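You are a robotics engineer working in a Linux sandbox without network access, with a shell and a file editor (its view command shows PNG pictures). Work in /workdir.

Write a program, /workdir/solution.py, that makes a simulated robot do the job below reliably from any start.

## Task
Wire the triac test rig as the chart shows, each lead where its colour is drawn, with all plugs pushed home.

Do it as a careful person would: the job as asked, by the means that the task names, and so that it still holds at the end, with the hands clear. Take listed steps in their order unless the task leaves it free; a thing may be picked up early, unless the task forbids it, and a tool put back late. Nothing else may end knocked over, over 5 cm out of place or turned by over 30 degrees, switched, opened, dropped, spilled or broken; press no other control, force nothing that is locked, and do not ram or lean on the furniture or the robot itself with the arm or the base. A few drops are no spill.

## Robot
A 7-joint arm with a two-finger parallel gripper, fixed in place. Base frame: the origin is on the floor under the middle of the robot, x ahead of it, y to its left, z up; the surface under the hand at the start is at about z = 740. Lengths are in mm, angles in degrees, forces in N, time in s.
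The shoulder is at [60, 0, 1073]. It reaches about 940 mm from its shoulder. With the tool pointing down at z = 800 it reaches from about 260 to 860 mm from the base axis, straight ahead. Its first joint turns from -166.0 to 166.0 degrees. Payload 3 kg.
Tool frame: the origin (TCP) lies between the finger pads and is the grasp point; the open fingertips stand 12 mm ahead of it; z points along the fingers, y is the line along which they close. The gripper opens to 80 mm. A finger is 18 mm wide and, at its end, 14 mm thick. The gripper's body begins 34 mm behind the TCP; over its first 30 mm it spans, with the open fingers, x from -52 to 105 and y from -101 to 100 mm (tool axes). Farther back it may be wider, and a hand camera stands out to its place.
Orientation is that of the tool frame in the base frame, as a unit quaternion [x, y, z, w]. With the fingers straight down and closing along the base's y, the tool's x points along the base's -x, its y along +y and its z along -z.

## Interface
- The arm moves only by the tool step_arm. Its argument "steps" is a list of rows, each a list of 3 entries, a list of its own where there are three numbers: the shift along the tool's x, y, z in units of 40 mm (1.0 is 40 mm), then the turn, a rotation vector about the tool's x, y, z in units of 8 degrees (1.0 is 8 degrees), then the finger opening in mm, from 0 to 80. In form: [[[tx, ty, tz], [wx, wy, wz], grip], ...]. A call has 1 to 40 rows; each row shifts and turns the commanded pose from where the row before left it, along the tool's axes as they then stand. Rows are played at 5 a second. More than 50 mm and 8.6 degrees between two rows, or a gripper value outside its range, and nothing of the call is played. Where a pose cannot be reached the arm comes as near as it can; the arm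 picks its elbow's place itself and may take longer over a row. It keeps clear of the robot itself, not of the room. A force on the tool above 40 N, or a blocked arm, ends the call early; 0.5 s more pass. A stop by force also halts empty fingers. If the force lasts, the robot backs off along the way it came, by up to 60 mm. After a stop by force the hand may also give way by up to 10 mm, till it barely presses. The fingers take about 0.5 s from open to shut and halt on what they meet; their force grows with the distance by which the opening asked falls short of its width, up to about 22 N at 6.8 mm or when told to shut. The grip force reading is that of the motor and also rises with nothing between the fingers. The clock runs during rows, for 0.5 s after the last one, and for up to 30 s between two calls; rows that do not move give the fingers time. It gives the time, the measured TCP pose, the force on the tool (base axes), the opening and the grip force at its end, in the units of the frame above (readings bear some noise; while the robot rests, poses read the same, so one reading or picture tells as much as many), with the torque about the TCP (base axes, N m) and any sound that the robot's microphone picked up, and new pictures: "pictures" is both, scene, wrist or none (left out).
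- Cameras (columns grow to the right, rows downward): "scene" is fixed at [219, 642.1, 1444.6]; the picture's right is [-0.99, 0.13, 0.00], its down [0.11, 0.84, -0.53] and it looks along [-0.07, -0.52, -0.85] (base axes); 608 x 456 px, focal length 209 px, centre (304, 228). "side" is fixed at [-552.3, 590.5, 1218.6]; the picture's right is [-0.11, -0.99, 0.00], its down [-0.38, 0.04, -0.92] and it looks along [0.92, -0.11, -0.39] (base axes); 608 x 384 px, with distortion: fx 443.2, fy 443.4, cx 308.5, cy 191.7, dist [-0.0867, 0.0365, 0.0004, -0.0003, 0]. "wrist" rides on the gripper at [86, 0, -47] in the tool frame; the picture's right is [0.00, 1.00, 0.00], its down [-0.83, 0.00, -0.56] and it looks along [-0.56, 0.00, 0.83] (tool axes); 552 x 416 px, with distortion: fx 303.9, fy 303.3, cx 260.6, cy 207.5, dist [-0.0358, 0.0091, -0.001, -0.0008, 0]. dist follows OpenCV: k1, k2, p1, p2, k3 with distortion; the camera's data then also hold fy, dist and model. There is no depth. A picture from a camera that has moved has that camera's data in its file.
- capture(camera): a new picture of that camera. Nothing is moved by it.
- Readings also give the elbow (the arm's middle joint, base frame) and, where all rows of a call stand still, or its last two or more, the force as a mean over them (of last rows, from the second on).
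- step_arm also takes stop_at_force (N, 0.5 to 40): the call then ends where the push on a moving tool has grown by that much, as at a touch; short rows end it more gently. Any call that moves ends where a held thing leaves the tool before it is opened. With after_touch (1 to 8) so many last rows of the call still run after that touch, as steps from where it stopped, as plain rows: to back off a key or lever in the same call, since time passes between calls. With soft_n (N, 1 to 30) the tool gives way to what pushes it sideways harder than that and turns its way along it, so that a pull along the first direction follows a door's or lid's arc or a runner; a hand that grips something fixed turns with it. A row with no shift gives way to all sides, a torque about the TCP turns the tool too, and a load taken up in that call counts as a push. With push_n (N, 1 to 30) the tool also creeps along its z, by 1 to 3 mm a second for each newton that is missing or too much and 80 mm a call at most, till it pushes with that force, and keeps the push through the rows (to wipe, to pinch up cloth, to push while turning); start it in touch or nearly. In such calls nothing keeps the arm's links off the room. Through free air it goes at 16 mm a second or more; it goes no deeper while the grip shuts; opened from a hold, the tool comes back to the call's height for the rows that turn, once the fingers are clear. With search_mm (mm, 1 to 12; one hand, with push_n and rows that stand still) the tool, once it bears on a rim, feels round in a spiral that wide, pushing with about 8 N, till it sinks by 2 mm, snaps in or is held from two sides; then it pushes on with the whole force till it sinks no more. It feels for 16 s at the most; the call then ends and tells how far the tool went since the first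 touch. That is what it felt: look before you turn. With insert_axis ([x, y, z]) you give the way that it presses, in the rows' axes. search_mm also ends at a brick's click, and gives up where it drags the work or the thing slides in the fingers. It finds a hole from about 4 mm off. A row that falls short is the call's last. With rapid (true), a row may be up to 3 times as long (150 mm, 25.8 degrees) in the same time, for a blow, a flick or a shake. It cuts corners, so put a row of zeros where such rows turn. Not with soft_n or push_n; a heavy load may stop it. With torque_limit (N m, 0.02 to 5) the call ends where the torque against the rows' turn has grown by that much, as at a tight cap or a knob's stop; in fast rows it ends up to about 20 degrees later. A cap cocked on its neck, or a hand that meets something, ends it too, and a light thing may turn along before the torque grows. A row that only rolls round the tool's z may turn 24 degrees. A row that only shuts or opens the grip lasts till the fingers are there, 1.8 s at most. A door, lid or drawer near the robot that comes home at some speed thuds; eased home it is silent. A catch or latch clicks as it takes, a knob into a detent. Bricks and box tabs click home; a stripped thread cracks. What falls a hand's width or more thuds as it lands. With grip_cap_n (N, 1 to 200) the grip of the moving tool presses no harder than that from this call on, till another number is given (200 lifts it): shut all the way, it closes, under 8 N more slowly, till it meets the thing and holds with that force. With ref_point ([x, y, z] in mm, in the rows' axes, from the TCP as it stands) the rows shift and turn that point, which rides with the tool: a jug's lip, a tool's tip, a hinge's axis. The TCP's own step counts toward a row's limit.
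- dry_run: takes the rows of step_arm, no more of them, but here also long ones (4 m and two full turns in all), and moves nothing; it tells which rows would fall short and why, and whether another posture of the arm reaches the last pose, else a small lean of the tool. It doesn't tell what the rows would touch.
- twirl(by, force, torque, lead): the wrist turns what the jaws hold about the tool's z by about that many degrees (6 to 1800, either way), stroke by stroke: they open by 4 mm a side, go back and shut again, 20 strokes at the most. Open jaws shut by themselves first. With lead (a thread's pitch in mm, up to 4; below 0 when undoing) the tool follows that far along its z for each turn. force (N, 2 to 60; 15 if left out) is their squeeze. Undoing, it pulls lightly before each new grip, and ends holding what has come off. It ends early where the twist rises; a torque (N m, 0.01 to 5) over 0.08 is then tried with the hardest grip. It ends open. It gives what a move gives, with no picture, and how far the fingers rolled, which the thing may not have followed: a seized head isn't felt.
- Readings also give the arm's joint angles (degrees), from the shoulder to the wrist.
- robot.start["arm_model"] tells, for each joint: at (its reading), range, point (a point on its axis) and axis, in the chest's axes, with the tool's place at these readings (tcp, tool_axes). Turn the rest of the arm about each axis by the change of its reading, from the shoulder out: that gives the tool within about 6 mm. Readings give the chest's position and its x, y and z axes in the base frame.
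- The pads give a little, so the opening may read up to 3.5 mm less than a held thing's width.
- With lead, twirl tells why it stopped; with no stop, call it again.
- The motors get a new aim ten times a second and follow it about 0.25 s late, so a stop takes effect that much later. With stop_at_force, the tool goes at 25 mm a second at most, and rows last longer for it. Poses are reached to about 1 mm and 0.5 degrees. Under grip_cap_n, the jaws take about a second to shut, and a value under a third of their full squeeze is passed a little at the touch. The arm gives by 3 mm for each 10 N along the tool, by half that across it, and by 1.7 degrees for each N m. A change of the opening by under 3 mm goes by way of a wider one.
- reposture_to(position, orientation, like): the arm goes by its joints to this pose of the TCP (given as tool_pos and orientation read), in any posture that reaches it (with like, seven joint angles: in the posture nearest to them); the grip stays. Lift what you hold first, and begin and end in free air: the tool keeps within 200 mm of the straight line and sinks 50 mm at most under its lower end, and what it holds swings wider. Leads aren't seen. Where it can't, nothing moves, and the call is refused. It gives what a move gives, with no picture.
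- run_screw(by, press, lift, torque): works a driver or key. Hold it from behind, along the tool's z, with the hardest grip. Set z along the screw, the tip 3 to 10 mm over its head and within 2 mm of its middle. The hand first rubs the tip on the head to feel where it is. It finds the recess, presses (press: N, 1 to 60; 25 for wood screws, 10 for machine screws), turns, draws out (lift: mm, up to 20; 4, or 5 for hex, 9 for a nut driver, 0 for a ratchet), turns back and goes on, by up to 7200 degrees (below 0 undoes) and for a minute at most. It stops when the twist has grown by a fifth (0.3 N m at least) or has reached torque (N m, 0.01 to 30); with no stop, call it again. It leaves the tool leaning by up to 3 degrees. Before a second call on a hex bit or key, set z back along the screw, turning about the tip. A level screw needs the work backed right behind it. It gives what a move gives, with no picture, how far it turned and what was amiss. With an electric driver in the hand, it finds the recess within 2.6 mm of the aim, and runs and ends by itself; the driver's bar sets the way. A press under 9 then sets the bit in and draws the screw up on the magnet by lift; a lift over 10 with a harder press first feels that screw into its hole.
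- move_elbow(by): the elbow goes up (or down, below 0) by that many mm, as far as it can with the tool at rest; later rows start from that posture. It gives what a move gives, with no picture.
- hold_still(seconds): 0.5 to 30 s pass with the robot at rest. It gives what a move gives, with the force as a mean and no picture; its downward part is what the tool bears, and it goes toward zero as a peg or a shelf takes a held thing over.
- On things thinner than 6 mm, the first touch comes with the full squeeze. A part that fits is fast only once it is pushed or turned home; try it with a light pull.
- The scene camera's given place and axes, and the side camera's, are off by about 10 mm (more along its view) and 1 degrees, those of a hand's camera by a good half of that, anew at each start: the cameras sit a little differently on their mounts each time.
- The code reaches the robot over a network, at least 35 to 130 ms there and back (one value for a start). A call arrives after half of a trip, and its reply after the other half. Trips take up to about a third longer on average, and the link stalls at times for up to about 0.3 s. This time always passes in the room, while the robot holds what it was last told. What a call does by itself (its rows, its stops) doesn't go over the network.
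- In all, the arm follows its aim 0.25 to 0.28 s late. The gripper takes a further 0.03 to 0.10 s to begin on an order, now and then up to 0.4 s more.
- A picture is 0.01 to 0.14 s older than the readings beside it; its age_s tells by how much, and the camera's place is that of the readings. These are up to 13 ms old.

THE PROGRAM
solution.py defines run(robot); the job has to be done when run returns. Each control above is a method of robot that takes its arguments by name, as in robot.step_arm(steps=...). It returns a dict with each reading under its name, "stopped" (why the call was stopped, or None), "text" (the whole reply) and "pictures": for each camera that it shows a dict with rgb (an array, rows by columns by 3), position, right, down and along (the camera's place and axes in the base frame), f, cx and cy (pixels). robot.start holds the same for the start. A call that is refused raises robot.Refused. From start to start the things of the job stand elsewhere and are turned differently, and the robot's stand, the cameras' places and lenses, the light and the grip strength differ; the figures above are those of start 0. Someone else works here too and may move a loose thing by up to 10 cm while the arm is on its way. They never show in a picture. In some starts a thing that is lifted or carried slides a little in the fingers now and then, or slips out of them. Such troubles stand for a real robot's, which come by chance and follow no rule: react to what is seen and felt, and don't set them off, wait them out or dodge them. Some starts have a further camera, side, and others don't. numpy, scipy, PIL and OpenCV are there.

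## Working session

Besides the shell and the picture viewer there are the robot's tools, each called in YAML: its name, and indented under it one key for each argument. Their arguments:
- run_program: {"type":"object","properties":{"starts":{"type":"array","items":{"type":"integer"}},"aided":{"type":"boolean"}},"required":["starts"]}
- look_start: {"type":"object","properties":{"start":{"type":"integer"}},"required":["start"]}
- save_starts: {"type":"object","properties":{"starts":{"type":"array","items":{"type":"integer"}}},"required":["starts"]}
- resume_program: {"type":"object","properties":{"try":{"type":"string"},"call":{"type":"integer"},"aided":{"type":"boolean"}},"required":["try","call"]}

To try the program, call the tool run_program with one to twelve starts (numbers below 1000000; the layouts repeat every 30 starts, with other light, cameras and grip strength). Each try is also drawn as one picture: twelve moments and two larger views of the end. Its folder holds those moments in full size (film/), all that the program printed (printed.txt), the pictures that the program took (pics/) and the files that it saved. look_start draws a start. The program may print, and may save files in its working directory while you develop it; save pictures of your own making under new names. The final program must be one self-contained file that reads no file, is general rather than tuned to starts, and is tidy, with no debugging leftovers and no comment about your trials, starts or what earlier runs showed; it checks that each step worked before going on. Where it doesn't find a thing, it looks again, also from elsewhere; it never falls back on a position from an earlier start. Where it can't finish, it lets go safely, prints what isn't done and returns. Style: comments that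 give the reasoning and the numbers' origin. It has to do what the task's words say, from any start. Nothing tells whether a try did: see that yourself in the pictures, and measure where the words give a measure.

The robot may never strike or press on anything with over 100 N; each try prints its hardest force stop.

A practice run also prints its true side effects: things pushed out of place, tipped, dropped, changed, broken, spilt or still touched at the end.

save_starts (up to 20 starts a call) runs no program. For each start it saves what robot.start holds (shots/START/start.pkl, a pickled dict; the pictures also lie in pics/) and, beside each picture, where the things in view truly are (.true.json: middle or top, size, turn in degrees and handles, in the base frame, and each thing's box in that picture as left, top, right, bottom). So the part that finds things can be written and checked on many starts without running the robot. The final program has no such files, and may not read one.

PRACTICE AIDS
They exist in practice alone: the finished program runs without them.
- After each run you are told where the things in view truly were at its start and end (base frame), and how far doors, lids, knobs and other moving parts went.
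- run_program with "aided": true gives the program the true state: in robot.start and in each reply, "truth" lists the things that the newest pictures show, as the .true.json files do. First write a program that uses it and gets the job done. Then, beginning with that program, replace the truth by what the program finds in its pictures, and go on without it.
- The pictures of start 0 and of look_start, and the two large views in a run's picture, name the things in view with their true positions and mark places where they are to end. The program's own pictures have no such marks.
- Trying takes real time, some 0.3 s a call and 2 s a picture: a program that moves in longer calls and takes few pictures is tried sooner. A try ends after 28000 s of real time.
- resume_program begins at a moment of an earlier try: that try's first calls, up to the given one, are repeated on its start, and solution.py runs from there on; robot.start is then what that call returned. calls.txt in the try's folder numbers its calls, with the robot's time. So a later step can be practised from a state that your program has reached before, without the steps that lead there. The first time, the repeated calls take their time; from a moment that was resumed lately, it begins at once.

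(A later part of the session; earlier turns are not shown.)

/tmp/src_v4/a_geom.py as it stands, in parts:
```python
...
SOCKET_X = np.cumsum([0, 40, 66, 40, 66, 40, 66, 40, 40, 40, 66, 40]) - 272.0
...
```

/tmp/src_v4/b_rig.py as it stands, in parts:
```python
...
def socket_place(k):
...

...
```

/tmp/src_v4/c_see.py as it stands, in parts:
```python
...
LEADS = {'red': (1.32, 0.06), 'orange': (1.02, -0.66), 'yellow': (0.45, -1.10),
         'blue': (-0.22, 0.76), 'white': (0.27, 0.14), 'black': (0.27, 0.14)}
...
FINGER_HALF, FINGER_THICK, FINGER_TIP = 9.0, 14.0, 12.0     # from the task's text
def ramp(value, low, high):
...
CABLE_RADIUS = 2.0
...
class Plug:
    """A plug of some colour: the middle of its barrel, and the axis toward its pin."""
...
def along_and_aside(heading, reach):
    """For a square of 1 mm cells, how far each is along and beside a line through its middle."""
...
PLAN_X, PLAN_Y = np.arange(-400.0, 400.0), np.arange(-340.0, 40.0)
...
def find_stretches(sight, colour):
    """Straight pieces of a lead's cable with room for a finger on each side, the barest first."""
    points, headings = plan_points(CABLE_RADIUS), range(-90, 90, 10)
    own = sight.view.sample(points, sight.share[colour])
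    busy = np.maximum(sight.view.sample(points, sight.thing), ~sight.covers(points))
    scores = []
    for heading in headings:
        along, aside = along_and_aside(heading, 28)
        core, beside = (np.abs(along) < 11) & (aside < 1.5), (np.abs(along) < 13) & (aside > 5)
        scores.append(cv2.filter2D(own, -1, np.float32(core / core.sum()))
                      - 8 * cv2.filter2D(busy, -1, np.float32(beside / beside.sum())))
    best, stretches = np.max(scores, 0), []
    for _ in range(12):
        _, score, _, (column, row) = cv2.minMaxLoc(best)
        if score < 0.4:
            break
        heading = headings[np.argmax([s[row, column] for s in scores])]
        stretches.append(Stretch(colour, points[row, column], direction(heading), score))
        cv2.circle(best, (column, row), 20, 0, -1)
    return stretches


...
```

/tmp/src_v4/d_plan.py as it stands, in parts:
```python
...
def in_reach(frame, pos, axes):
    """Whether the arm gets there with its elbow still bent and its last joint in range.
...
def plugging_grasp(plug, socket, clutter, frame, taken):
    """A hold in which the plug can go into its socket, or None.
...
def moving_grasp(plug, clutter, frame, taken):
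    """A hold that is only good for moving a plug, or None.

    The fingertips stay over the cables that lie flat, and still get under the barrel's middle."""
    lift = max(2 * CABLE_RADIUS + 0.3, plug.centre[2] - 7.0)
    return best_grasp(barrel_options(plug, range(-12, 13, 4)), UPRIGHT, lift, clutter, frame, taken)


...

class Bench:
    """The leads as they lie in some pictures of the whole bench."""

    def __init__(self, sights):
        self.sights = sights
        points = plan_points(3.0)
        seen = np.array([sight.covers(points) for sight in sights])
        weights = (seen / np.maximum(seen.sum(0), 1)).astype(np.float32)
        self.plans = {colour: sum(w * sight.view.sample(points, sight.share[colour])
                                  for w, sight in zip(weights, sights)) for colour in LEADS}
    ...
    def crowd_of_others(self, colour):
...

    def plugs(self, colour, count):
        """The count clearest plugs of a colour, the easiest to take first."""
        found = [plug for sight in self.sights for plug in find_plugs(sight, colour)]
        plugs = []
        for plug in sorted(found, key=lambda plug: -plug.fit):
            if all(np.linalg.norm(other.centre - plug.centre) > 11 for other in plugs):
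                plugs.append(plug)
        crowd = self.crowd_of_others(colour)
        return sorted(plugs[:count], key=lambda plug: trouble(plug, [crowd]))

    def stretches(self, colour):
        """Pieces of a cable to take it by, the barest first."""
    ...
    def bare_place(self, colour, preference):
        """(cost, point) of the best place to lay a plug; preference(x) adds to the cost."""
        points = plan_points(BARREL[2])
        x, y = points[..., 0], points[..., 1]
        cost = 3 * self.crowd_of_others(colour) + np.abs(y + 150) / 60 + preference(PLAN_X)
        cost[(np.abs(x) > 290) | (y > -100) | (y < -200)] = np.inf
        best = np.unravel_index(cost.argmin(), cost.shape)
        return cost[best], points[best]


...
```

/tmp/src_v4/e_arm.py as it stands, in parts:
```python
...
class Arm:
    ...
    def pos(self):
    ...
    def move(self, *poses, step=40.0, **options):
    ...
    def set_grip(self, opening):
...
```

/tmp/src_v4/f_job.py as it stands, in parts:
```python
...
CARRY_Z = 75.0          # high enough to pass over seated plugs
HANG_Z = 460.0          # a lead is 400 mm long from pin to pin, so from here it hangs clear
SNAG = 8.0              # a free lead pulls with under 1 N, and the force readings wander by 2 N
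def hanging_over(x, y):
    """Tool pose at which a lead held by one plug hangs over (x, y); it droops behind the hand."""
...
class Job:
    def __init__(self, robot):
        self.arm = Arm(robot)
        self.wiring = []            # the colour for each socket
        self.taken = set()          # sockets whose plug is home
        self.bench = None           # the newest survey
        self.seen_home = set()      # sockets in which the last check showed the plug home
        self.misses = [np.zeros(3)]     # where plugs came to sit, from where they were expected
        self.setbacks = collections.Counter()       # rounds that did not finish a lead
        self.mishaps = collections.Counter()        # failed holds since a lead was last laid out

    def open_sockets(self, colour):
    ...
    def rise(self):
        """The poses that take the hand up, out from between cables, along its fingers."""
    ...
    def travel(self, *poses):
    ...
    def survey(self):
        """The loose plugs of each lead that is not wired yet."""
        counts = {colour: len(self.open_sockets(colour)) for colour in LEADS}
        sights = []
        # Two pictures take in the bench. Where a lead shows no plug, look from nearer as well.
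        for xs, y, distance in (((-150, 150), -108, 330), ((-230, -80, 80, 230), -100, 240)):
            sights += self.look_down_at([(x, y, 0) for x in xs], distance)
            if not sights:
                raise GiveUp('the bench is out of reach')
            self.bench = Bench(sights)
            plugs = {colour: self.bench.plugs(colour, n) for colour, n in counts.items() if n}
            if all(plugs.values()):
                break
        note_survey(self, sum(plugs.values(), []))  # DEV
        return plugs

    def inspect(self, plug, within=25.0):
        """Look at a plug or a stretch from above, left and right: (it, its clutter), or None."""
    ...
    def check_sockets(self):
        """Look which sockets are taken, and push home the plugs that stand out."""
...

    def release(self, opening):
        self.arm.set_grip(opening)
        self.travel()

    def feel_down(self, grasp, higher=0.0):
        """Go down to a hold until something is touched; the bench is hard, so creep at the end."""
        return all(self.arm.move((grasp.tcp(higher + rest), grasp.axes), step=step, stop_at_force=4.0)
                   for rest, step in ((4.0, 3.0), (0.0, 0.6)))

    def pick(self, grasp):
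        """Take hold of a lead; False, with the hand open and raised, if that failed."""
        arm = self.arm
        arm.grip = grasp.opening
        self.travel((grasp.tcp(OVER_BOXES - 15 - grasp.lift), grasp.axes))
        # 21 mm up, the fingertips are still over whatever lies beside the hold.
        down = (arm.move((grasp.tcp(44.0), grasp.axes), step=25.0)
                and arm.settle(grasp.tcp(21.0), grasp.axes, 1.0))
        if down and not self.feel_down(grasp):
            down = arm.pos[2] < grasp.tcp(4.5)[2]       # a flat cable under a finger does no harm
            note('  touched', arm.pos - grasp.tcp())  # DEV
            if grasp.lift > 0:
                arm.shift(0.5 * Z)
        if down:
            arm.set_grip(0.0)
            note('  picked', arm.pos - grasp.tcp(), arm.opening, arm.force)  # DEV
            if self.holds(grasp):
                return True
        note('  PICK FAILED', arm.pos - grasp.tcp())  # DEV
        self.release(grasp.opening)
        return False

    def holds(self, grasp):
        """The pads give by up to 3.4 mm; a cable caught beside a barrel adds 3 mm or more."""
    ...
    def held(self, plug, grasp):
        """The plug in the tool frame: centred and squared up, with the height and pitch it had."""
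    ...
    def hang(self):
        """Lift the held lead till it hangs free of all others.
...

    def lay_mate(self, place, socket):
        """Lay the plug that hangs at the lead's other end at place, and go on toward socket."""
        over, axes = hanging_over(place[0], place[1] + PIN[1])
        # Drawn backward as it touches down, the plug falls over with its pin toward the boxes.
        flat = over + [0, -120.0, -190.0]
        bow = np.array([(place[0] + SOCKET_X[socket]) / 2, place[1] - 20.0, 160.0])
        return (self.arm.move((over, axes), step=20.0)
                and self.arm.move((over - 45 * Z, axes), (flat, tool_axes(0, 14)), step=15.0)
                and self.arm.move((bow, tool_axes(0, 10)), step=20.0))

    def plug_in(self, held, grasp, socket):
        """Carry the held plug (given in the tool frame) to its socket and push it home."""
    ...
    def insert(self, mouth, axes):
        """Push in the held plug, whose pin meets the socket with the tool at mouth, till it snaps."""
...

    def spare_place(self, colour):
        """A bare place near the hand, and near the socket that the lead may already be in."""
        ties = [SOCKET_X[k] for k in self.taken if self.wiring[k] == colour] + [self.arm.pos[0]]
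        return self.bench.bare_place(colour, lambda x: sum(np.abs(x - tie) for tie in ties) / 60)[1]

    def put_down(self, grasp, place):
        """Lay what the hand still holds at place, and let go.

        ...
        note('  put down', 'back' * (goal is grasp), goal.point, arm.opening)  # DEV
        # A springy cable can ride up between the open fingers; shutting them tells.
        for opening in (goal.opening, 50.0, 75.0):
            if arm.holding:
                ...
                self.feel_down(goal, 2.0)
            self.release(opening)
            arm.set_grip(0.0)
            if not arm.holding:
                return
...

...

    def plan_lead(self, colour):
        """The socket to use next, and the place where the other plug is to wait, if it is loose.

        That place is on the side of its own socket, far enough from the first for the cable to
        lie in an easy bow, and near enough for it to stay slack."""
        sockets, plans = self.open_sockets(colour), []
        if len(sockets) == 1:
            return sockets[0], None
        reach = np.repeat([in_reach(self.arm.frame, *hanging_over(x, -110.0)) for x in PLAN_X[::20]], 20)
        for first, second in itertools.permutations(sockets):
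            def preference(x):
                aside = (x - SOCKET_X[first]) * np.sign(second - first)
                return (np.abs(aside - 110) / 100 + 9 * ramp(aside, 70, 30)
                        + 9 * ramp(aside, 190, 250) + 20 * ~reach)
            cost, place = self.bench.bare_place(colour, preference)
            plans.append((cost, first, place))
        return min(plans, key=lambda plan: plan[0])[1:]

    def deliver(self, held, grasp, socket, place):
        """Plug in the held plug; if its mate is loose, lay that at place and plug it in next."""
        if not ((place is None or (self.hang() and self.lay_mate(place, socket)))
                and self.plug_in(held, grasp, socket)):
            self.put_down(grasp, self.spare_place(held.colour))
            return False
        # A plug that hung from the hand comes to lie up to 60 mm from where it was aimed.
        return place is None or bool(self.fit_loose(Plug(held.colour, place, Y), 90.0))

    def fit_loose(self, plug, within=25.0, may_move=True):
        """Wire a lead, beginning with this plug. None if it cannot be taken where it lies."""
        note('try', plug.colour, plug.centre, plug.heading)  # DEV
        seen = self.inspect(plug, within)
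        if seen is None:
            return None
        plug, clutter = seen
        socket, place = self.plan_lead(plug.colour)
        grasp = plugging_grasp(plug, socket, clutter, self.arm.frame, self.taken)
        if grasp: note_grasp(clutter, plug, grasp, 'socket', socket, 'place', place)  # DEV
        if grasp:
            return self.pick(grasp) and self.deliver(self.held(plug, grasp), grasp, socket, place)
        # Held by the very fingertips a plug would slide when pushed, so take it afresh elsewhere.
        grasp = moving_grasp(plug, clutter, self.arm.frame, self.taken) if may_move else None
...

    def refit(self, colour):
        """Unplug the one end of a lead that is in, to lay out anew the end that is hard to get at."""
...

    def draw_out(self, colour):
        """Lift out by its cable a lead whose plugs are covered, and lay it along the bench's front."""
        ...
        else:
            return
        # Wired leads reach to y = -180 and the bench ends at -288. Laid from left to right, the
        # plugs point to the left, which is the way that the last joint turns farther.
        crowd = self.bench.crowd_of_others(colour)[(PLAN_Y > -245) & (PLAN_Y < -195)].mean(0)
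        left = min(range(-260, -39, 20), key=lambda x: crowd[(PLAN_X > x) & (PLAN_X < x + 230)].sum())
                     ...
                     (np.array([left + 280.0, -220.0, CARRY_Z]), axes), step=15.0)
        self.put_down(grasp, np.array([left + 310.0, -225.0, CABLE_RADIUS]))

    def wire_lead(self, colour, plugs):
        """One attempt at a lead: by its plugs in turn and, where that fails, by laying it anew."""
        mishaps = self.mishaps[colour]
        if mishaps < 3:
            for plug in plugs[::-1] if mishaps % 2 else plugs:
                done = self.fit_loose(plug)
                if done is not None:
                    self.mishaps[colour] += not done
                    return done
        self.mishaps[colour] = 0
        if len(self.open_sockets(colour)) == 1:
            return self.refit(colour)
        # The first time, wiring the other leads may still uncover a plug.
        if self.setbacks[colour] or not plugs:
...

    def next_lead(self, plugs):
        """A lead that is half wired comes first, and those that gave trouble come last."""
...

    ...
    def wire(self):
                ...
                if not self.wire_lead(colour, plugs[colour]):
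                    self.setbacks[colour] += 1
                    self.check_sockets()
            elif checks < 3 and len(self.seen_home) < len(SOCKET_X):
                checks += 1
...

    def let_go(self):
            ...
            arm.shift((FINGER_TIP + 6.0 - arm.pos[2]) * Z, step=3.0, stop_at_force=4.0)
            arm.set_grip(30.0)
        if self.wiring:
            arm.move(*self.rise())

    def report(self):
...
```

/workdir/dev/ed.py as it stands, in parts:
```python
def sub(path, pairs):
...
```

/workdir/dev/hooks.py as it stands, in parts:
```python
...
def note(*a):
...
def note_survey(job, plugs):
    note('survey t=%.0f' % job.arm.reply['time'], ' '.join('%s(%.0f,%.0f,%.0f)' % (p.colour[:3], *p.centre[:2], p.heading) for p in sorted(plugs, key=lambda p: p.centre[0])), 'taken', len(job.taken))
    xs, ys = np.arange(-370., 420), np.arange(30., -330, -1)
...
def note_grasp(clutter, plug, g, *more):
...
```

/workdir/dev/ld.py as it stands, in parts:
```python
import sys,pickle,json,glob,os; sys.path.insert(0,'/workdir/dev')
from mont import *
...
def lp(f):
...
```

View /tmp/m.png

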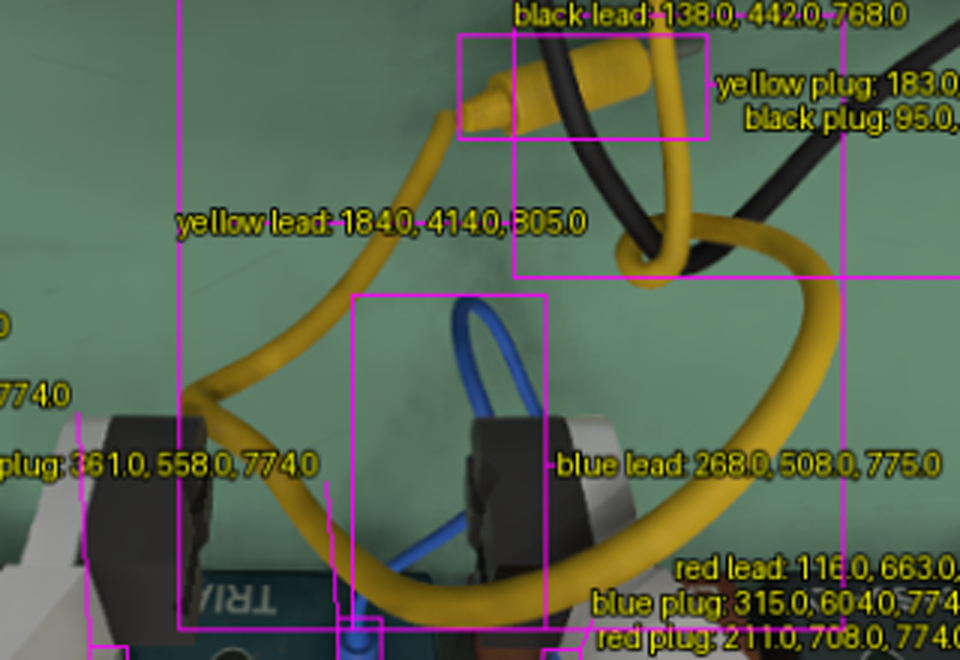

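```bash
cd /workdir && for s in 81 82 83 86; do echo "== $s"; grep -v "pic \|^order\|^check\|^survey\|^try" runs/017_start$s/note.txt | grep -B1 -A7 "cost.*MOVE" | cut -c1-130 | awk 'NR<=46'; done | grep -v "posture\|   ->" | head -120
```

```text
== 81
  seen Plug white [ 241.  -152.3    6.7] -43.6 -0.76 0.88 3
  grasp along 8 skew -36 tilt 0 open 40 w 12 lift 4.3 cost 7.5 MOVE
  picked [ 0.4  1.2 -0.3] 11.0 [ 0.1 -0.1  0.2]
  put down  [ 261. -150.    6.] 11.0
  seen Plug white [ 259.  -159.7    7. ] -36.42 -0.34 0.89 3
  grasp along -4 skew 0 tilt 10 open 24 w 12 lift 1.0 cost 0.0 socket 11 place None
  picked [1.6 1.3 0.7] 11.1 [ 0.2 -0.  -0.4]
  pushed [ 0.1 -1.2  0.2] True [ 0.6 -0.4 -0.7] [ 0.7  0.  -0.3]
  seen Plug yellow [ 55.5 -82.2   6.1] -1.73 0.32 0.92 3
--
  seen Plug black [ 139.5 -138.2    6.4] 6.13 0.24 0.78 3
  grasp along 12 skew 12 tilt 0 open 22 w 12 lift 4.3 cost 6.5 MOVE
  picked [-0.4 -0.1  0.1] 11.2 [ 0.2 -0.1 -0.2]
      t=686.3 [ 114.2 -142.9   60.3] F[ 0.7  5.2 -1.5] op 11.2 q[31, 26, 14, 132, -14, 24, 7] ['stop_at_force'] stopped in row 6: 
  put down back [ 138.2 -126.2    6. ] 11.2
  seen Plug black [ 184.2 -130.5    6.4] -0.51 -1.76 0.87 3
  grasp None MOVE
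DRAW OUT black
  seen Stretch black [ 151.2 -228.4    2. ] -4.44 -1.8 0.74 3
--
  seen Plug black [ -36.9 -164.5    6.1] 28.85 -1.02 0.88 3
  grasp along -4 skew 0 tilt 0 open 24 w 12 lift 4.3 cost 0.0 MOVE
  picked [-0.1 -0.3  0.3] 11.5 [ 0.2  0.  -0. ]
  put down  [  86. -150.    6.] 11.4
  seen Plug black [  70.7 -150.     6.2] 47.11 -1.38 0.87 3
  grasp along -7 skew 0 tilt 10 open 24 w 12 lift 1.0 cost 0.8 socket 3 place None
  picked [1.7 0.7 0.1] 10.9 [-0.  -0.1  0.1]
  pushed [-0.   0.4 -0.2] True [ 0.8 -2.4  0.4] [ 0.7  0.  -0.4]
== 82
  seen Plug red [-150.6 -158.8    6.3] -16.13 -0.8 0.89 3
  grasp along -4 skew 0 tilt 0 open 24 w 12 lift 4.3 cost 0.0 MOVE
  picked [ 0.2 -0.  -0.2] 10.7 [ 0.2 -0.2  0.2]
  put down  [-152. -150.    6.] 10.7
  seen Plug red [-133.7 -139.     6.1] -52.38 -0.7 0.91 3
  grasp None MOVE
  seen Plug red [-133.6 -139.2    6.2] -52.35 -0.87 0.91 3
  grasp along -4 skew 0 tilt 0 open 24 w 12 lift 4.3 cost 0.0 MOVE
  picked [-0.3 -0.6  0.3] 10.6 [-0.2  0.1  0.1]
  put down  [-173. -114.    6.] 10.7
  seen Plug red [-169.5 -109.3    6.2] -15.29 -0.72 0.92 3
  grasp along -4 skew 0 tilt 10 open 24 w 12 lift 1.0 cost 0.0 socket 2 place None
  picked [ 1.3 -0.3 -0.2] 10.9 [-0.1 -0.2  0.1]
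  pushed [-0.4 -0.2 -1.2] True [-1.6 -1.1 -0.4] [-0.5  0.  -0.1]
  seen Plug yellow [ 63.5 -87.4   6.2] 13.52 0.33 0.92 3
--
  seen Plug yellow [-123.1 -235.2    6.4] -100.05 0.5 0.92 3
  grasp along -4 skew 24 tilt 0 open 33 w 12 lift 4.3 cost 3.0 MOVE
  picked [ 0.2 -0.8 -0.2] 10.7 [-0.2 -0.1 -0. ]
  put down  [-274. -200.    6.] 10.7
  seen Plug yellow [-262.9 -201.4    8.3] -67.97 9.22 0.91 3
  grasp along -4 skew 0 tilt 19 open 24 w 12 lift 1.3 cost 0.0 socket 4 place None
  picked [ 1.   0.6 -0.8] 10.8 [ 0.1 -0.1 -0. ]
  RIM [ 0.3 -0.4  0.1]
      t=467.3 [-60.  -30.7  48.1] F[-0.3 -7.6  0.4] op 10.8 q[58, 45, -1, 98, 1, 27, 10] ['push_n', 'search_mm', 'insert_axis'] st
--
  seen Plug black [ -75.7 -145.7    5.6] -0.84 -1.1 0.86 3
  grasp along -4 skew 0 tilt 0 open 24 w 12 lift 4.3 cost 0.0 MOVE
  picked [ 0.4 -0.2 -0.1] 11.0 [ 0.1 -0.   0.4]
  put down  [ -49. -150.    6.] 11.0
  seen Plug black [ -40.5 -138.2    6.2] -29.28 -2.4 0.87 3
  grasp along -4 skew 0 tilt 10 open 24 w 12 lift 1.0 cost 0.0 socket 7 place None
  picked [ 0.5 -0.7 -0.1] 11.0 [-0.2 -0.   0. ]
  pushed [-0.3  0.4 -0.5] True [ 0.4 -0.8  0.7] [-0.9  0.   0. ]
  seen Plug orange [240.1 -75.2   5.9] 6.62 -0.23 0.92 3
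--
  seen Plug white [ -49.3 -158.     7. ] 64.14 0.05 0.89 3
  grasp along 4 skew 0 tilt 0 open 18 w 12 lift 4.3 cost 3.0 MOVE
  picked [ 0.7 -0.5  0.8] 11.1 [ 0.  -0.1  0.2]
  put down  [ -53. -172.    6.] 11.1
  seen Plug white [ -54.5 -175.5    6.9] 31.06 -0.76 0.89 3
  grasp along -4 skew 0 tilt 10 open 24 w 12 lift 1.0 cost 0.0 socket 11 place [ 152. -150.    6.]
  picked [ 0.5 -0.2 -0.4] 11.1 [-0.  -0.1  0.2]
  pushed [-0.1 -1.1 -0.4] True [ 0.5 -2.3 -0.8] [-1.   0.  -0.6]
  seen Plug white [ 121.2 -151.1    7.1] 62.92 -0.94 0.89 3
== 83
  seen Plug black [ 179.7 -131.6    5.5] -40.46 -4.18 0.9 3
  grasp along 12 skew -24 tilt 0 open 27 w 12 lift 4.3 cost 8.0 MOVE
  picked [-1.1  0.3  0.4] 10.4 [ 0.1 -0.   0.9]
      t=703.0 [ 175.9 -133.    72.7] F[-0.3  1.1  0.5] op 0.0 q[42, 24, 8, 129, -7, 27, 67] ['stop_at_force'] stopped in row 6: th
  put down back [ 187.5 -122.5    6. ] 0.0
  seen Plug black [ 132.9 -109.4    5.5] -6.8 -1.34 0.85 3
  grasp None MOVE
DRAW OUT black
  seen Stretch black [ 123.5 -213.3    1.8] 1.19 -0.82 0.73 3
== 86
  seen Plug white [ -75.  -119.7    7. ] -54.36 -1.35 0.86 3
  grasp along 12 skew -12 tilt 0 open 28 w 12 lift 4.3 cost 5.5 MOVE
  picked [-0.8  0.9  4.7] 0.0 [0.2 0.2 4.7]
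  PICK FAILED [-0.8  0.9  4.7]
  seen Plug blue [-278.7  -84.6    5.6] -29.5 -0.75 0.92 3
  grasp along -4 skew 0 tilt 10 open 24 w 12 lift 1.0 cost 0.0 socket 6 place [ -36. -150.    6.]
  picked [-0.9  0.3 -2.2] 11.1 [ 0.2 -0.2  0. ]
  pushed [ 0.   0.  -0.3] True [-0.4 -2.8  0. ] [-0.8  0.   0. ]
  seen Plug blue [ -62.1 -166.4    6.1] 81.43 -0.65 0.92 3
--
  seen Plug black [ -18.1 -168.9    4.5] 100.17 0.84 0.86 3
  grasp along 4 skew 0 tilt 0 open 24 w 12 lift 4.3 cost 2.0 MOVE
  picked [-0.4 -0.7  0.4] 10.5 [ 0.3 -0.4  1.6]
  put down  [  84. -150.    6.] 10.4
  seen Plug black [  73.2 -151.     5.6] 27.84 -2.0 0.87 3
  grasp along -4 skew 0 tilt 10 open 24 w 12 lift 1.0 cost 0.0 socket 3 place None
  picked [-0.  -0.3 -0.1] 10.6 [ 0.1 -0.2  0. ]
  pushed [-0.2  0.5  0.2] True [-0.8 -1.   0.3] [-0.8  0.  -0.5]
  seen Plug white [-100.3 -100.7    8.4] -26.06 5.42 0.89 3
```

```bash
cd /workdir && cat dev/ed.py && cat > /tmp/e1.py <<'E'
import sys; sys.path.insert(0,'/workdir/dev')
from ed import sub
sub('/workdir/src/c_see.py', [
("""        along, aside = along_and_aside(heading, 28)
        core, beside = (np.abs(along) < 11) & (aside < 1.5), (np.abs(along) < 13) & (aside > 5)
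""", """        along, aside = along_and_aside(heading, 26)
        core = (np.abs(along) < 11) & (aside < 1.5)
        beside = (np.abs(along) < 13) & (aside > 5) & (aside < FINGER_THICK + 8)
"""),
("- 8 * cv2.filter2D(busy", "- 4 * cv2.filter2D(busy"),
])
sub('/workdir/src/d_plan.py', [
('''    The fingertips stay over the cables that lie flat, and still get under the barrel's middle."""
''', '''    The fingertips stay over the cables that lie flat, and still get under the barrel's middle.
    If only the barrel's front end is free, a cable lies over the rest and would hold it down."""
'''),
("range(-12, 13, 4)", "range(-12, 5, 4)"),
('''class Bench:
''', '''def slack_cost(aside):
    """How bad it is for a plug to wait that far to the side of its mate.

    It should be far enough for the cable to lie in an easy bow, and near enough for it to stay slack."""
    return np.abs(aside - 110) / 100 + 9 * ramp(aside, 70, 30) + 9 * ramp(aside, 190, 250)


class Bench:
'''),
('''        cost = 3 * self.crowd_of_others(colour) + np.abs(y + 150) / 60 + preference(PLAN_X)
''', '''        # The open fingers and a margin cover 61 by 41 mm, and a cable across that fills 7 per cent.
        others = sum(plan for name, plan in self.plans.items() if name != colour)
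        cost = (3 * self.crowd_of_others(colour) + 2 * ramp(cv2.blur(others, (61, 41)), 0.0, 0.04)
                + np.abs(y + 150) / 60 + preference(PLAN_X))
'''),
])
sub('/workdir/src/f_job.py', [
("""HANG_Z = 460.0 """, """ARCH_Z = 220.0          # a cable that stands up between its two plugs stays under this
HANG_Z = 460.0 """),
(('    def release(self, opening):', '    def feel_down('), '''    def release(self, opening):
        self.arm.set_grip(opening)
        self.travel()

    def rise_clear(self):
        """Take the open hand so high that no cable stands between its fingers or rides on them."""
        self.arm.move(*self.rise(), (self.arm.pos * [1, 1, 0] + ARCH_Z * Z, self.arm.axes), step=20.0)

'''),
(('    def lay_mate(self', '        over, axes = hanging_over(place'), '''    def lay_mate(self, socket, place):
        """If the held lead's other plug is loose, lay it at place and go on toward socket."""
        if place is None or not self.hang():
            return place is None
'''),
(('    def spare_place(self', '    def put_down('), '''    def spare_place(self, colour, mate):
        """A bare place near the hand, for a plug whose mate lies at mate or is in its socket."""
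        if mate is None:
            mate = next(socket_place(k) for k in self.taken if self.wiring[k] == colour)
        return self.bench.bare_place(colour, lambda x: slack_cost(np.abs(x - mate[0]))
                                     + np.abs(x - self.arm.pos[0]) / 100)[1]

'''),
('''        # A springy cable can ride up between the open fingers; shutting them tells.
''', ''),
('''            self.release(opening)
            arm.set_grip(0.0)
''', '''            arm.set_grip(opening)
            self.rise_clear()
            arm.set_grip(0.0)       # this tells whether the lead has come along
'''),
(('    def plan_lead(self', '    def refit('), '''    def plan_lead(self, colour):
        """The socket to use next, and the place where the other plug is to wait, if it is loose.

        That place is on the side of its own socket, so that the cable need not cross itself."""
        sockets, plans = self.open_sockets(colour), []
        if len(sockets) == 1:
            return sockets[0], None
        reach = np.repeat([in_reach(self.arm.frame, *hanging_over(x, -110.0)) for x in PLAN_X[::20]], 20)
        for first, second in itertools.permutations(sockets):
            cost, place = self.bench.bare_place(colour, lambda x: 20 * ~reach + slack_cost(
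                (x - SOCKET_X[first]) * np.sign(second - first)))
            plans.append((cost, first, place))
        return min(plans, key=lambda plan: plan[0])[1:]

    def deliver(self, held, grasp, socket, place):
        """Plug in the held plug; if its mate is loose, lay that at place and plug it in next."""
        if not (self.lay_mate(socket, place) and self.plug_in(held, grasp, socket)):
            self.put_down(grasp, self.spare_place(held.colour, place))
            return False
        # A plug that hung from the hand comes to lie up to 60 mm from where it was aimed.
        return place is None or bool(self.fit_loose([Plug(held.colour, place, Y)], 90.0))

    def move_aside(self, colour, grasp):
        """Lay a plug on a bare place and plug it in from there.

        A loose lead is lifted free first: carried over a cable that it passes under, it would knot."""
        self.survey()
        socket, mate = self.plan_lead(colour)
        if not self.pick(grasp):
            return False
        self.lay_mate(socket, mate)
        place = self.spare_place(colour, mate)
        self.put_down(grasp, place)
        return bool(self.fit_loose([Plug(colour, place, Y)], 40.0, may_move=False))

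    def fit_loose(self, plugs, within=25.0, may_move=True):
        """Wire a lead, beginning with one of these plugs. None if none can be taken where it lies."""
        cramped = []
        note('try', [(p.colour, p.centre[:2], round(p.heading)) for p in plugs])  # DEV
        for plug, clutter in filter(None, (self.inspect(plug, within) for plug in plugs)):
            socket, place = self.plan_lead(plug.colour)
            grasp = plugging_grasp(plug, socket, clutter, self.arm.frame, self.taken)
            if grasp: note_grasp(clutter, plug, grasp, 'socket', socket, 'place', place)  # DEV
            if grasp:
                return self.pick(grasp) and self.deliver(self.held(plug, grasp), grasp, socket, place)
            cramped.append((plug, clutter))
        # Held by the very fingertips a plug would slide when pushed, so that only serves to move it.
        for plug, clutter in cramped:
            grasp = may_move and moving_grasp(plug, clutter, self.arm.frame, self.taken)
            note_grasp(clutter, plug, grasp or None, 'MOVE')  # DEV
            if grasp:
                return self.move_aside(plug.colour, grasp)
        return None

'''),
('''        else:
            return
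        # Wired leads''', '''        else:
            return False
        # Wired leads'''),
('''-225.0, CABLE_RADIUS]))
''', '''-225.0, CABLE_RADIUS]))
        return True
'''),
(('    def wire_lead(self', '    def next_lead('), '''    def wire_lead(self, colour, plugs):
        """One attempt at a lead: by its plugs in turn and, where that fails, by laying it anew."""
        mishaps = self.mishaps[colour]
        done = self.fit_loose(plugs[::-1] if mishaps % 2 else plugs) if mishaps < 3 else None
        if done is not None:
            self.mishaps[colour] += not done
            return done
        self.mishaps[colour] = 0
        if len(self.open_sockets(colour)) == 1:
            return self.refit(colour)
        return self.draw_out(colour) and self.fit_loose(self.survey()[colour])

'''),
('''            arm.set_grip(30.0)
        if self.wiring:
            arm.move(*self.rise())
''', '''            arm.set_grip(30.0)
        if self.wiring:
            self.rise_clear()
'''),
])
E
python /tmp/e1.py && python dev/build.py && python dev/chk.py
cat > /tmp/t2.py <<'E'
import sys; sys.path.insert(0,'dev')
from ld import *
W='yellow red red black yellow blue blue black white orange orange white'.split()
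for f in sorted(glob.glob('runs/01[67]_*/d*_survey.pkl'))[int(sys.argv[1])::2]:
    S,_,d=lp(f); b=Bench(S)
    for c in LEADS:
        n=sum(1 for k,w in enumerate(W) if w==c and k not in d['taken'])
        if n:
            P=b.plugs(c,9)
            if len(P)>n: print(f,c,n,[(p.centre[:2].round().tolist(),round(p.heading),round(float(p.fit),2)) for p in P],flush=True)
E
(OMP_NUM_THREADS=1 timeout 550 python /tmp/t2.py 0 > /tmp/o0 & OMP_NUM_THREADS=1 timeout 550 python /tmp/t2.py 1 > /tmp/o1; wait); cat /tmp/o0 /tmp/o1 | cut -c6-220
```

```text
def sub(path, pairs):
    s=open(path).read()
    for a,b in pairs:
        if isinstance(a,tuple): a=s[s.index(a[0]):s.index(a[1],s.index(a[0]))]
        assert s.count(a)==1,(path,a[:60],s.count(a))
        s=s.replace(a,b)
    open(path,'w').write(s)
1576 lines
undefined set()
attrs {'shape', '__dict__', 'min', 'argmin'}
unused {'run', 'time'}
016_start75/d31_survey.pkl white 2 [([-33.0, -76.0], 81, 0.79), ([-5.0, -60.0], 100, 0.82), ([-19.0, -63.0], 107, 0.66)]
016_start75/d43_survey.pkl white 2 [([-33.0, -76.0], 80, 0.78), ([-5.0, -60.0], 100, 0.83), ([-18.0, -63.0], 107, 0.68)]
016_start75/d56_survey.pkl white 2 [([-34.0, -76.0], 81, 0.78), ([-5.0, -60.0], 100, 0.83), ([-19.0, -63.0], 107, 0.69)]
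016_start75/d27_survey.pkl white 2 [([-33.0, -76.0], 81, 0.8), ([-5.0, -61.0], 100, 0.82), ([-18.0, -63.0], 108, 0.67)]
016_start75/d35_survey.pkl white 2 [([-34.0, -77.0], 81, 0.79), ([-6.0, -60.0], 100, 0.81), ([-19.0, -64.0], 107, 0.68)]
016_start75/d48_survey.pkl white 2 [([-33.0, -76.0], 81, 0.78), ([-5.0, -60.0], 100, 0.82), ([-18.0, -63.0], 107, 0.69)]
```

```bash
cd /workdir && grep -c "gone\]" runs/01[5-7]_*/note.txt | grep -v ":0"; echo; grep -c "badfit\]" runs/01[5-7]_*/note.txt | grep -v ":0"; echo; grep -B3 -A2 "gone\]\|PICK FAILED" runs/01[5-7]_*/note.txt | grep -v "pic.*grasp\|pic.*survey\|pic.*ready" | cut -c6-150 | head -70; cat dev/sm.sh
```

```text
runs/016_start72/note.txt:1
runs/016_start75/note.txt:1
runs/017_start81/note.txt:1
runs/017_start83/note.txt:1

runs/016_start75/note.txt:16

016_start65/note.txt-  grasp ('along 0 skew 0 tilt 0 open 18 w 4 lift -1.5 cost 0.0', [0, 0])
016_start65/note.txt-  picked [1.3 0.  0.1] 1.2 [ 0.3 -0.  -0.1]
016_start65/note.txt:  PICK FAILED [1.3 0.  0.1]
016_start65/note.txt-  seen Stretch black [ 103.5 -204.6    0.9] -21.48 -1.61 0.69 3
016_start65/note.txt-  grasp ('along 0 skew 0 tilt 0 open 18 w 4 lift -1.5 cost 0.2', [0, 0])

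016_start72/note.txt-      t=528.4 [ -19.2 -147.6   70. ] F[ 0.6  1.  -1.2] op 1.5 q[42, 18, 14, 145, 12, 10, -54] ['stop_at_force'] stopped in r
016_start72/note.txt-  put down back [ -21.9 -129.9    6. ] 1.5
016_start72/note.txt-try blue [ -19. -173.    6.] -0.0
016_start72/note.txt:    [pic 25 gone]
016_start72/note.txt-check empty [0, 4, 5] 0: 1:-14.6/-14.3 2:-14.2/-14.6 3:-12.7/-14.2/-13.0 4: 5: 6:-14.0/-14.6/-13.6 7:-12.5/-13.6/-12.4 8:-13
016_start72/note.txt-    [pic 26 check]

016_start75/note.txt-  grasp ('along -4 skew 0 tilt 10 open 24 w 12 lift 4.5 cost 3.0', [29, 0]) socket 2 place None
016_start75/note.txt-  picked [-0.5 -0.3  4.1] 0.0 [-0.5 -0.8  7.2]
016_start75/note.txt:  PICK FAILED [-0.5 -0.3  4.1]
016_start75/note.txt-check empty [0, 2, 4, 5, 6, 8, 9, 10, 11] 0: 1:-13.8/-13.0 2: 3:-12.3/-13.1/-12.1 4: 5: 6: 7:-10.9/-13.0/-12.0 8: 9: 10: 11:
016_start75/note.txt-    [pic 11 check]

016_start75/note.txt-order ('white',) {'red': 1, 'white': 7, 'blue': 2}
016_start75/note.txt-try white [-33.4 -76.6   6. ] 80.76
016_start75/note.txt:    [pic 94 gone]
016_start75/note.txt-try white [-16.5 -61.7   6. ] 106.03
016_start75/note.txt-  seen Plug white [-15.5 -63.4   9.9] 99.18 -10.25 0.76 3

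017_start81/note.txt-      t=686.3 [ 114.2 -142.9   60.3] F[ 0.7  5.2 -1.5] op 11.2 q[31, 26, 14, 132, -14, 24, 7] ['stop_at_force'] stopped in r
017_start81/note.txt-  put down back [ 138.2 -126.2    6. ] 11.2
017_start81/note.txt-try black [ 104. -150.    6.] -0.0
017_start81/note.txt:    [pic 34 gone]
017_start81/note.txt-check empty [3, 7] 0:-14.9/-15.2 1:-14.9/-14.3 2:-14.8/-14.0 3: 4:-14.9/-15.3/-14.3 5:-14.6/-14.2/-13.6 6:-14.2/-14.7/-13.9 
017_start81/note.txt-    [pic 35 check]

017_start83/note.txt-      t=703.0 [ 175.9 -133.    72.7] F[-0.3  1.1  0.5] op 0.0 q[42, 24, 8, 129, -7, 27, 67] ['stop_at_force'] stopped in row
017_start83/note.txt-  put down back [ 187.5 -122.5    6. ] 0.0
017_start83/note.txt-try black [ 107. -150.    6.] -0.0
017_start83/note.txt:    [pic 38 gone]
017_start83/note.txt-check empty [3, 7] 0:-13.1/-14.2 1:-12.9/-13.1 2:-13.0/-12.7 3: 4:-14.3/-13.7/-14.5 5:-13.8/-12.8/-13.0 6:-14.4/-13.8/-12.7 
017_start83/note.txt-    [pic 39 check]

017_start86/note.txt-  grasp along 12 skew -12 tilt 0 open 28 w 12 lift 4.3 cost 5.5 MOVE
017_start86/note.txt-  picked [-0.8  0.9  4.7] 0.0 [0.2 0.2 4.7]
017_start86/note.txt:  PICK FAILED [-0.8  0.9  4.7]
017_start86/note.txt-check empty [0, 3, 4, 5, 6, 7, 8, 11] 0: 1:-12.7/-11.8 2:-13.0/-12.5 3: 4: 5: 6: 7: 8: 9:-13.0/-11.8 10:-13.1/-12.2 11:
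017_start86/note.txt-    [pic 14 check]
#!/bin/bash
# short summary of the troubles in runs
for d in "$@"; do echo "== $d $(grep -c '^survey' $d/note.txt) surveys, $(grep -c RIM $d/note.txt) rim, $(grep -c posture $d/note.txt) posture; $(tail -2 $d/printed.txt | tr '\n' ' ' | cut -c1-150)"; grep -v "push_n" $d/note.txt | grep -n 'MOVE\|FAILED\|pushed.*False\|REFIT\|DRAW\|grasp None\|gone\|badfit\|push home\|SECOND\|STILL\|put down\|  t=' | sed 's/ q\[[^]]*\]//; s/  */ /g' | cut -c1-${W:-110}; done
```

```bash
cd /workdir && cat > /tmp/e2.py <<'E'
import sys; sys.path.insert(0,'/workdir/dev')
from ed import sub
sub('/workdir/src/d_plan.py', [
('''    def plugs(self, colour, count):
        """The count clearest plugs of a colour, the easiest to take first."""
''', '''    def plugs(self, colour):
        """The loose plugs of a colour, the easiest to take first."""
'''),
("sorted(plugs[:count], key", "sorted(plugs, key"),
])
sub('/workdir/src/f_job.py', [
('''        self.setbacks = collections.Counter()       # rounds that did not finish a lead
        self.mishaps = collections.Counter()        # failed holds since a lead was last laid out
''', '''        self.setbacks = collections.Counter()       # how often a lead had to be laid out anew
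        self.mishaps = collections.Counter()        # failed holds since then
'''),
('''        counts = {colour: len(self.open_sockets(colour)) for colour in LEADS}
        sights = []
''', '''        sights = []
'''),
("{colour: self.bench.plugs(colour, n) for colour, n in counts.items() if n}",
 "{colour: self.bench.plugs(colour) for colour in LEADS if self.open_sockets(colour)}"),
('''        self.mishaps[colour] = 0
''', '''        self.mishaps[colour] = 0
        self.setbacks[colour] += 1
'''),
('''                    self.setbacks[colour] += 1
                    self.check_sockets()
''', '''                    self.check_sockets()
'''),
])
E
python /tmp/e2.py && python dev/build.py && python dev/chk.py && cat > /tmp/t3.py <<'E'
import sys; sys.path.insert(0,'dev')
from ld import *
for f,c in (('runs/017_start85/d12_survey.pkl','white'),('runs/017_start82/d01_survey.pkl','red'),('runs/017_start89/d29_survey.pkl','black')):
    f=f if os.path.exists(f) else sorted(glob.glob(os.path.dirname(f)+'/d*_survey.pkl'))[2]
    S,_,d=lp(f); b=Bench(S)
    print(f,b.bare_place(c,lambda x: slack_cost(np.abs(x-126))), [(p.centre,p.heading) for p in b.plugs(c)], [(s.centre[:2],round(s.heading)) for s in b.stretches(c)][:4])
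E
python /tmp/t3.py; sed -n '/    def lay_mate/,/    def plug_in/p' src/f_job.py
```

```text
1575 lines
undefined set()
attrs {'argmin', 'shape', '__dict__', 'min'}
unused {'time', 'run'}
runs/017_start85/d11_survey.pkl (np.float64(0.9486722826957703), array([ -64., -150.,    6.])) [(array([ -79.57, -107.43,    6.  ]), np.float64(-1.67088817148566)), (array([ -29.86, -110.17,    6.  ]), np.float64(-3.4868548298757505))] [(array([ -92., -232.]), 0), (array([ -83., -162.]), 0), (array([ -31., -239.]), 0), (array([ -33., -210.]), 0)]
runs/017_start82/d01_survey.pkl (np.float64(0.9793912744522095), array([ -10., -153.,    6.])) [(array([-132.7 , -131.44,    6.  ]), np.float64(32.17775218103043)), (array([-173.93, -156.04,    6.  ]), np.float64(31.61450148692079))] [(array([ -52., -254.]), 20), (array([ -98., -281.]), 40), (array([ -57., -279.]), -40), (array([ -57., -278.]), -40)]
runs/017_start89/d29_survey.pkl (np.float64(0.5646246576309204), array([ 285., -150.,    6.])) [(array([135.68, -38.03,   6.  ]), np.float64(12.027131257940548)), (array([177.48, -29.82,   6.  ]), np.float64(32.45089699733364))] [(array([ 253., -151.]), -10), (array([ 242., -169.]), -50), (array([210., -74.]), 40), (array([197., -57.]), 40)]
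    def lay_mate(self, socket, place):
        """If the held lead's other plug is loose, lay it at place and go on toward socket."""
        if place is None or not self.hang():
            return place is None
        over, axes = hanging_over(place[0], place[1] + PIN[1])
        # Drawn backward as it touches down, the plug falls over with its pin toward the boxes.
        flat = over + [0, -120.0, -190.0]
        bow = np.array([(place[0] + SOCKET_X[socket]) / 2, place[1] - 20.0, 160.0])
        return (self.arm.move((over, axes), step=20.0)
                and self.arm.move((over - 45 * Z, axes), (flat, tool_axes(0, 14)), step=15.0)
                and self.arm.move((bow, tool_axes(0, 10)), step=20.0))

    def plug_in(self, held, grasp, socket):
```

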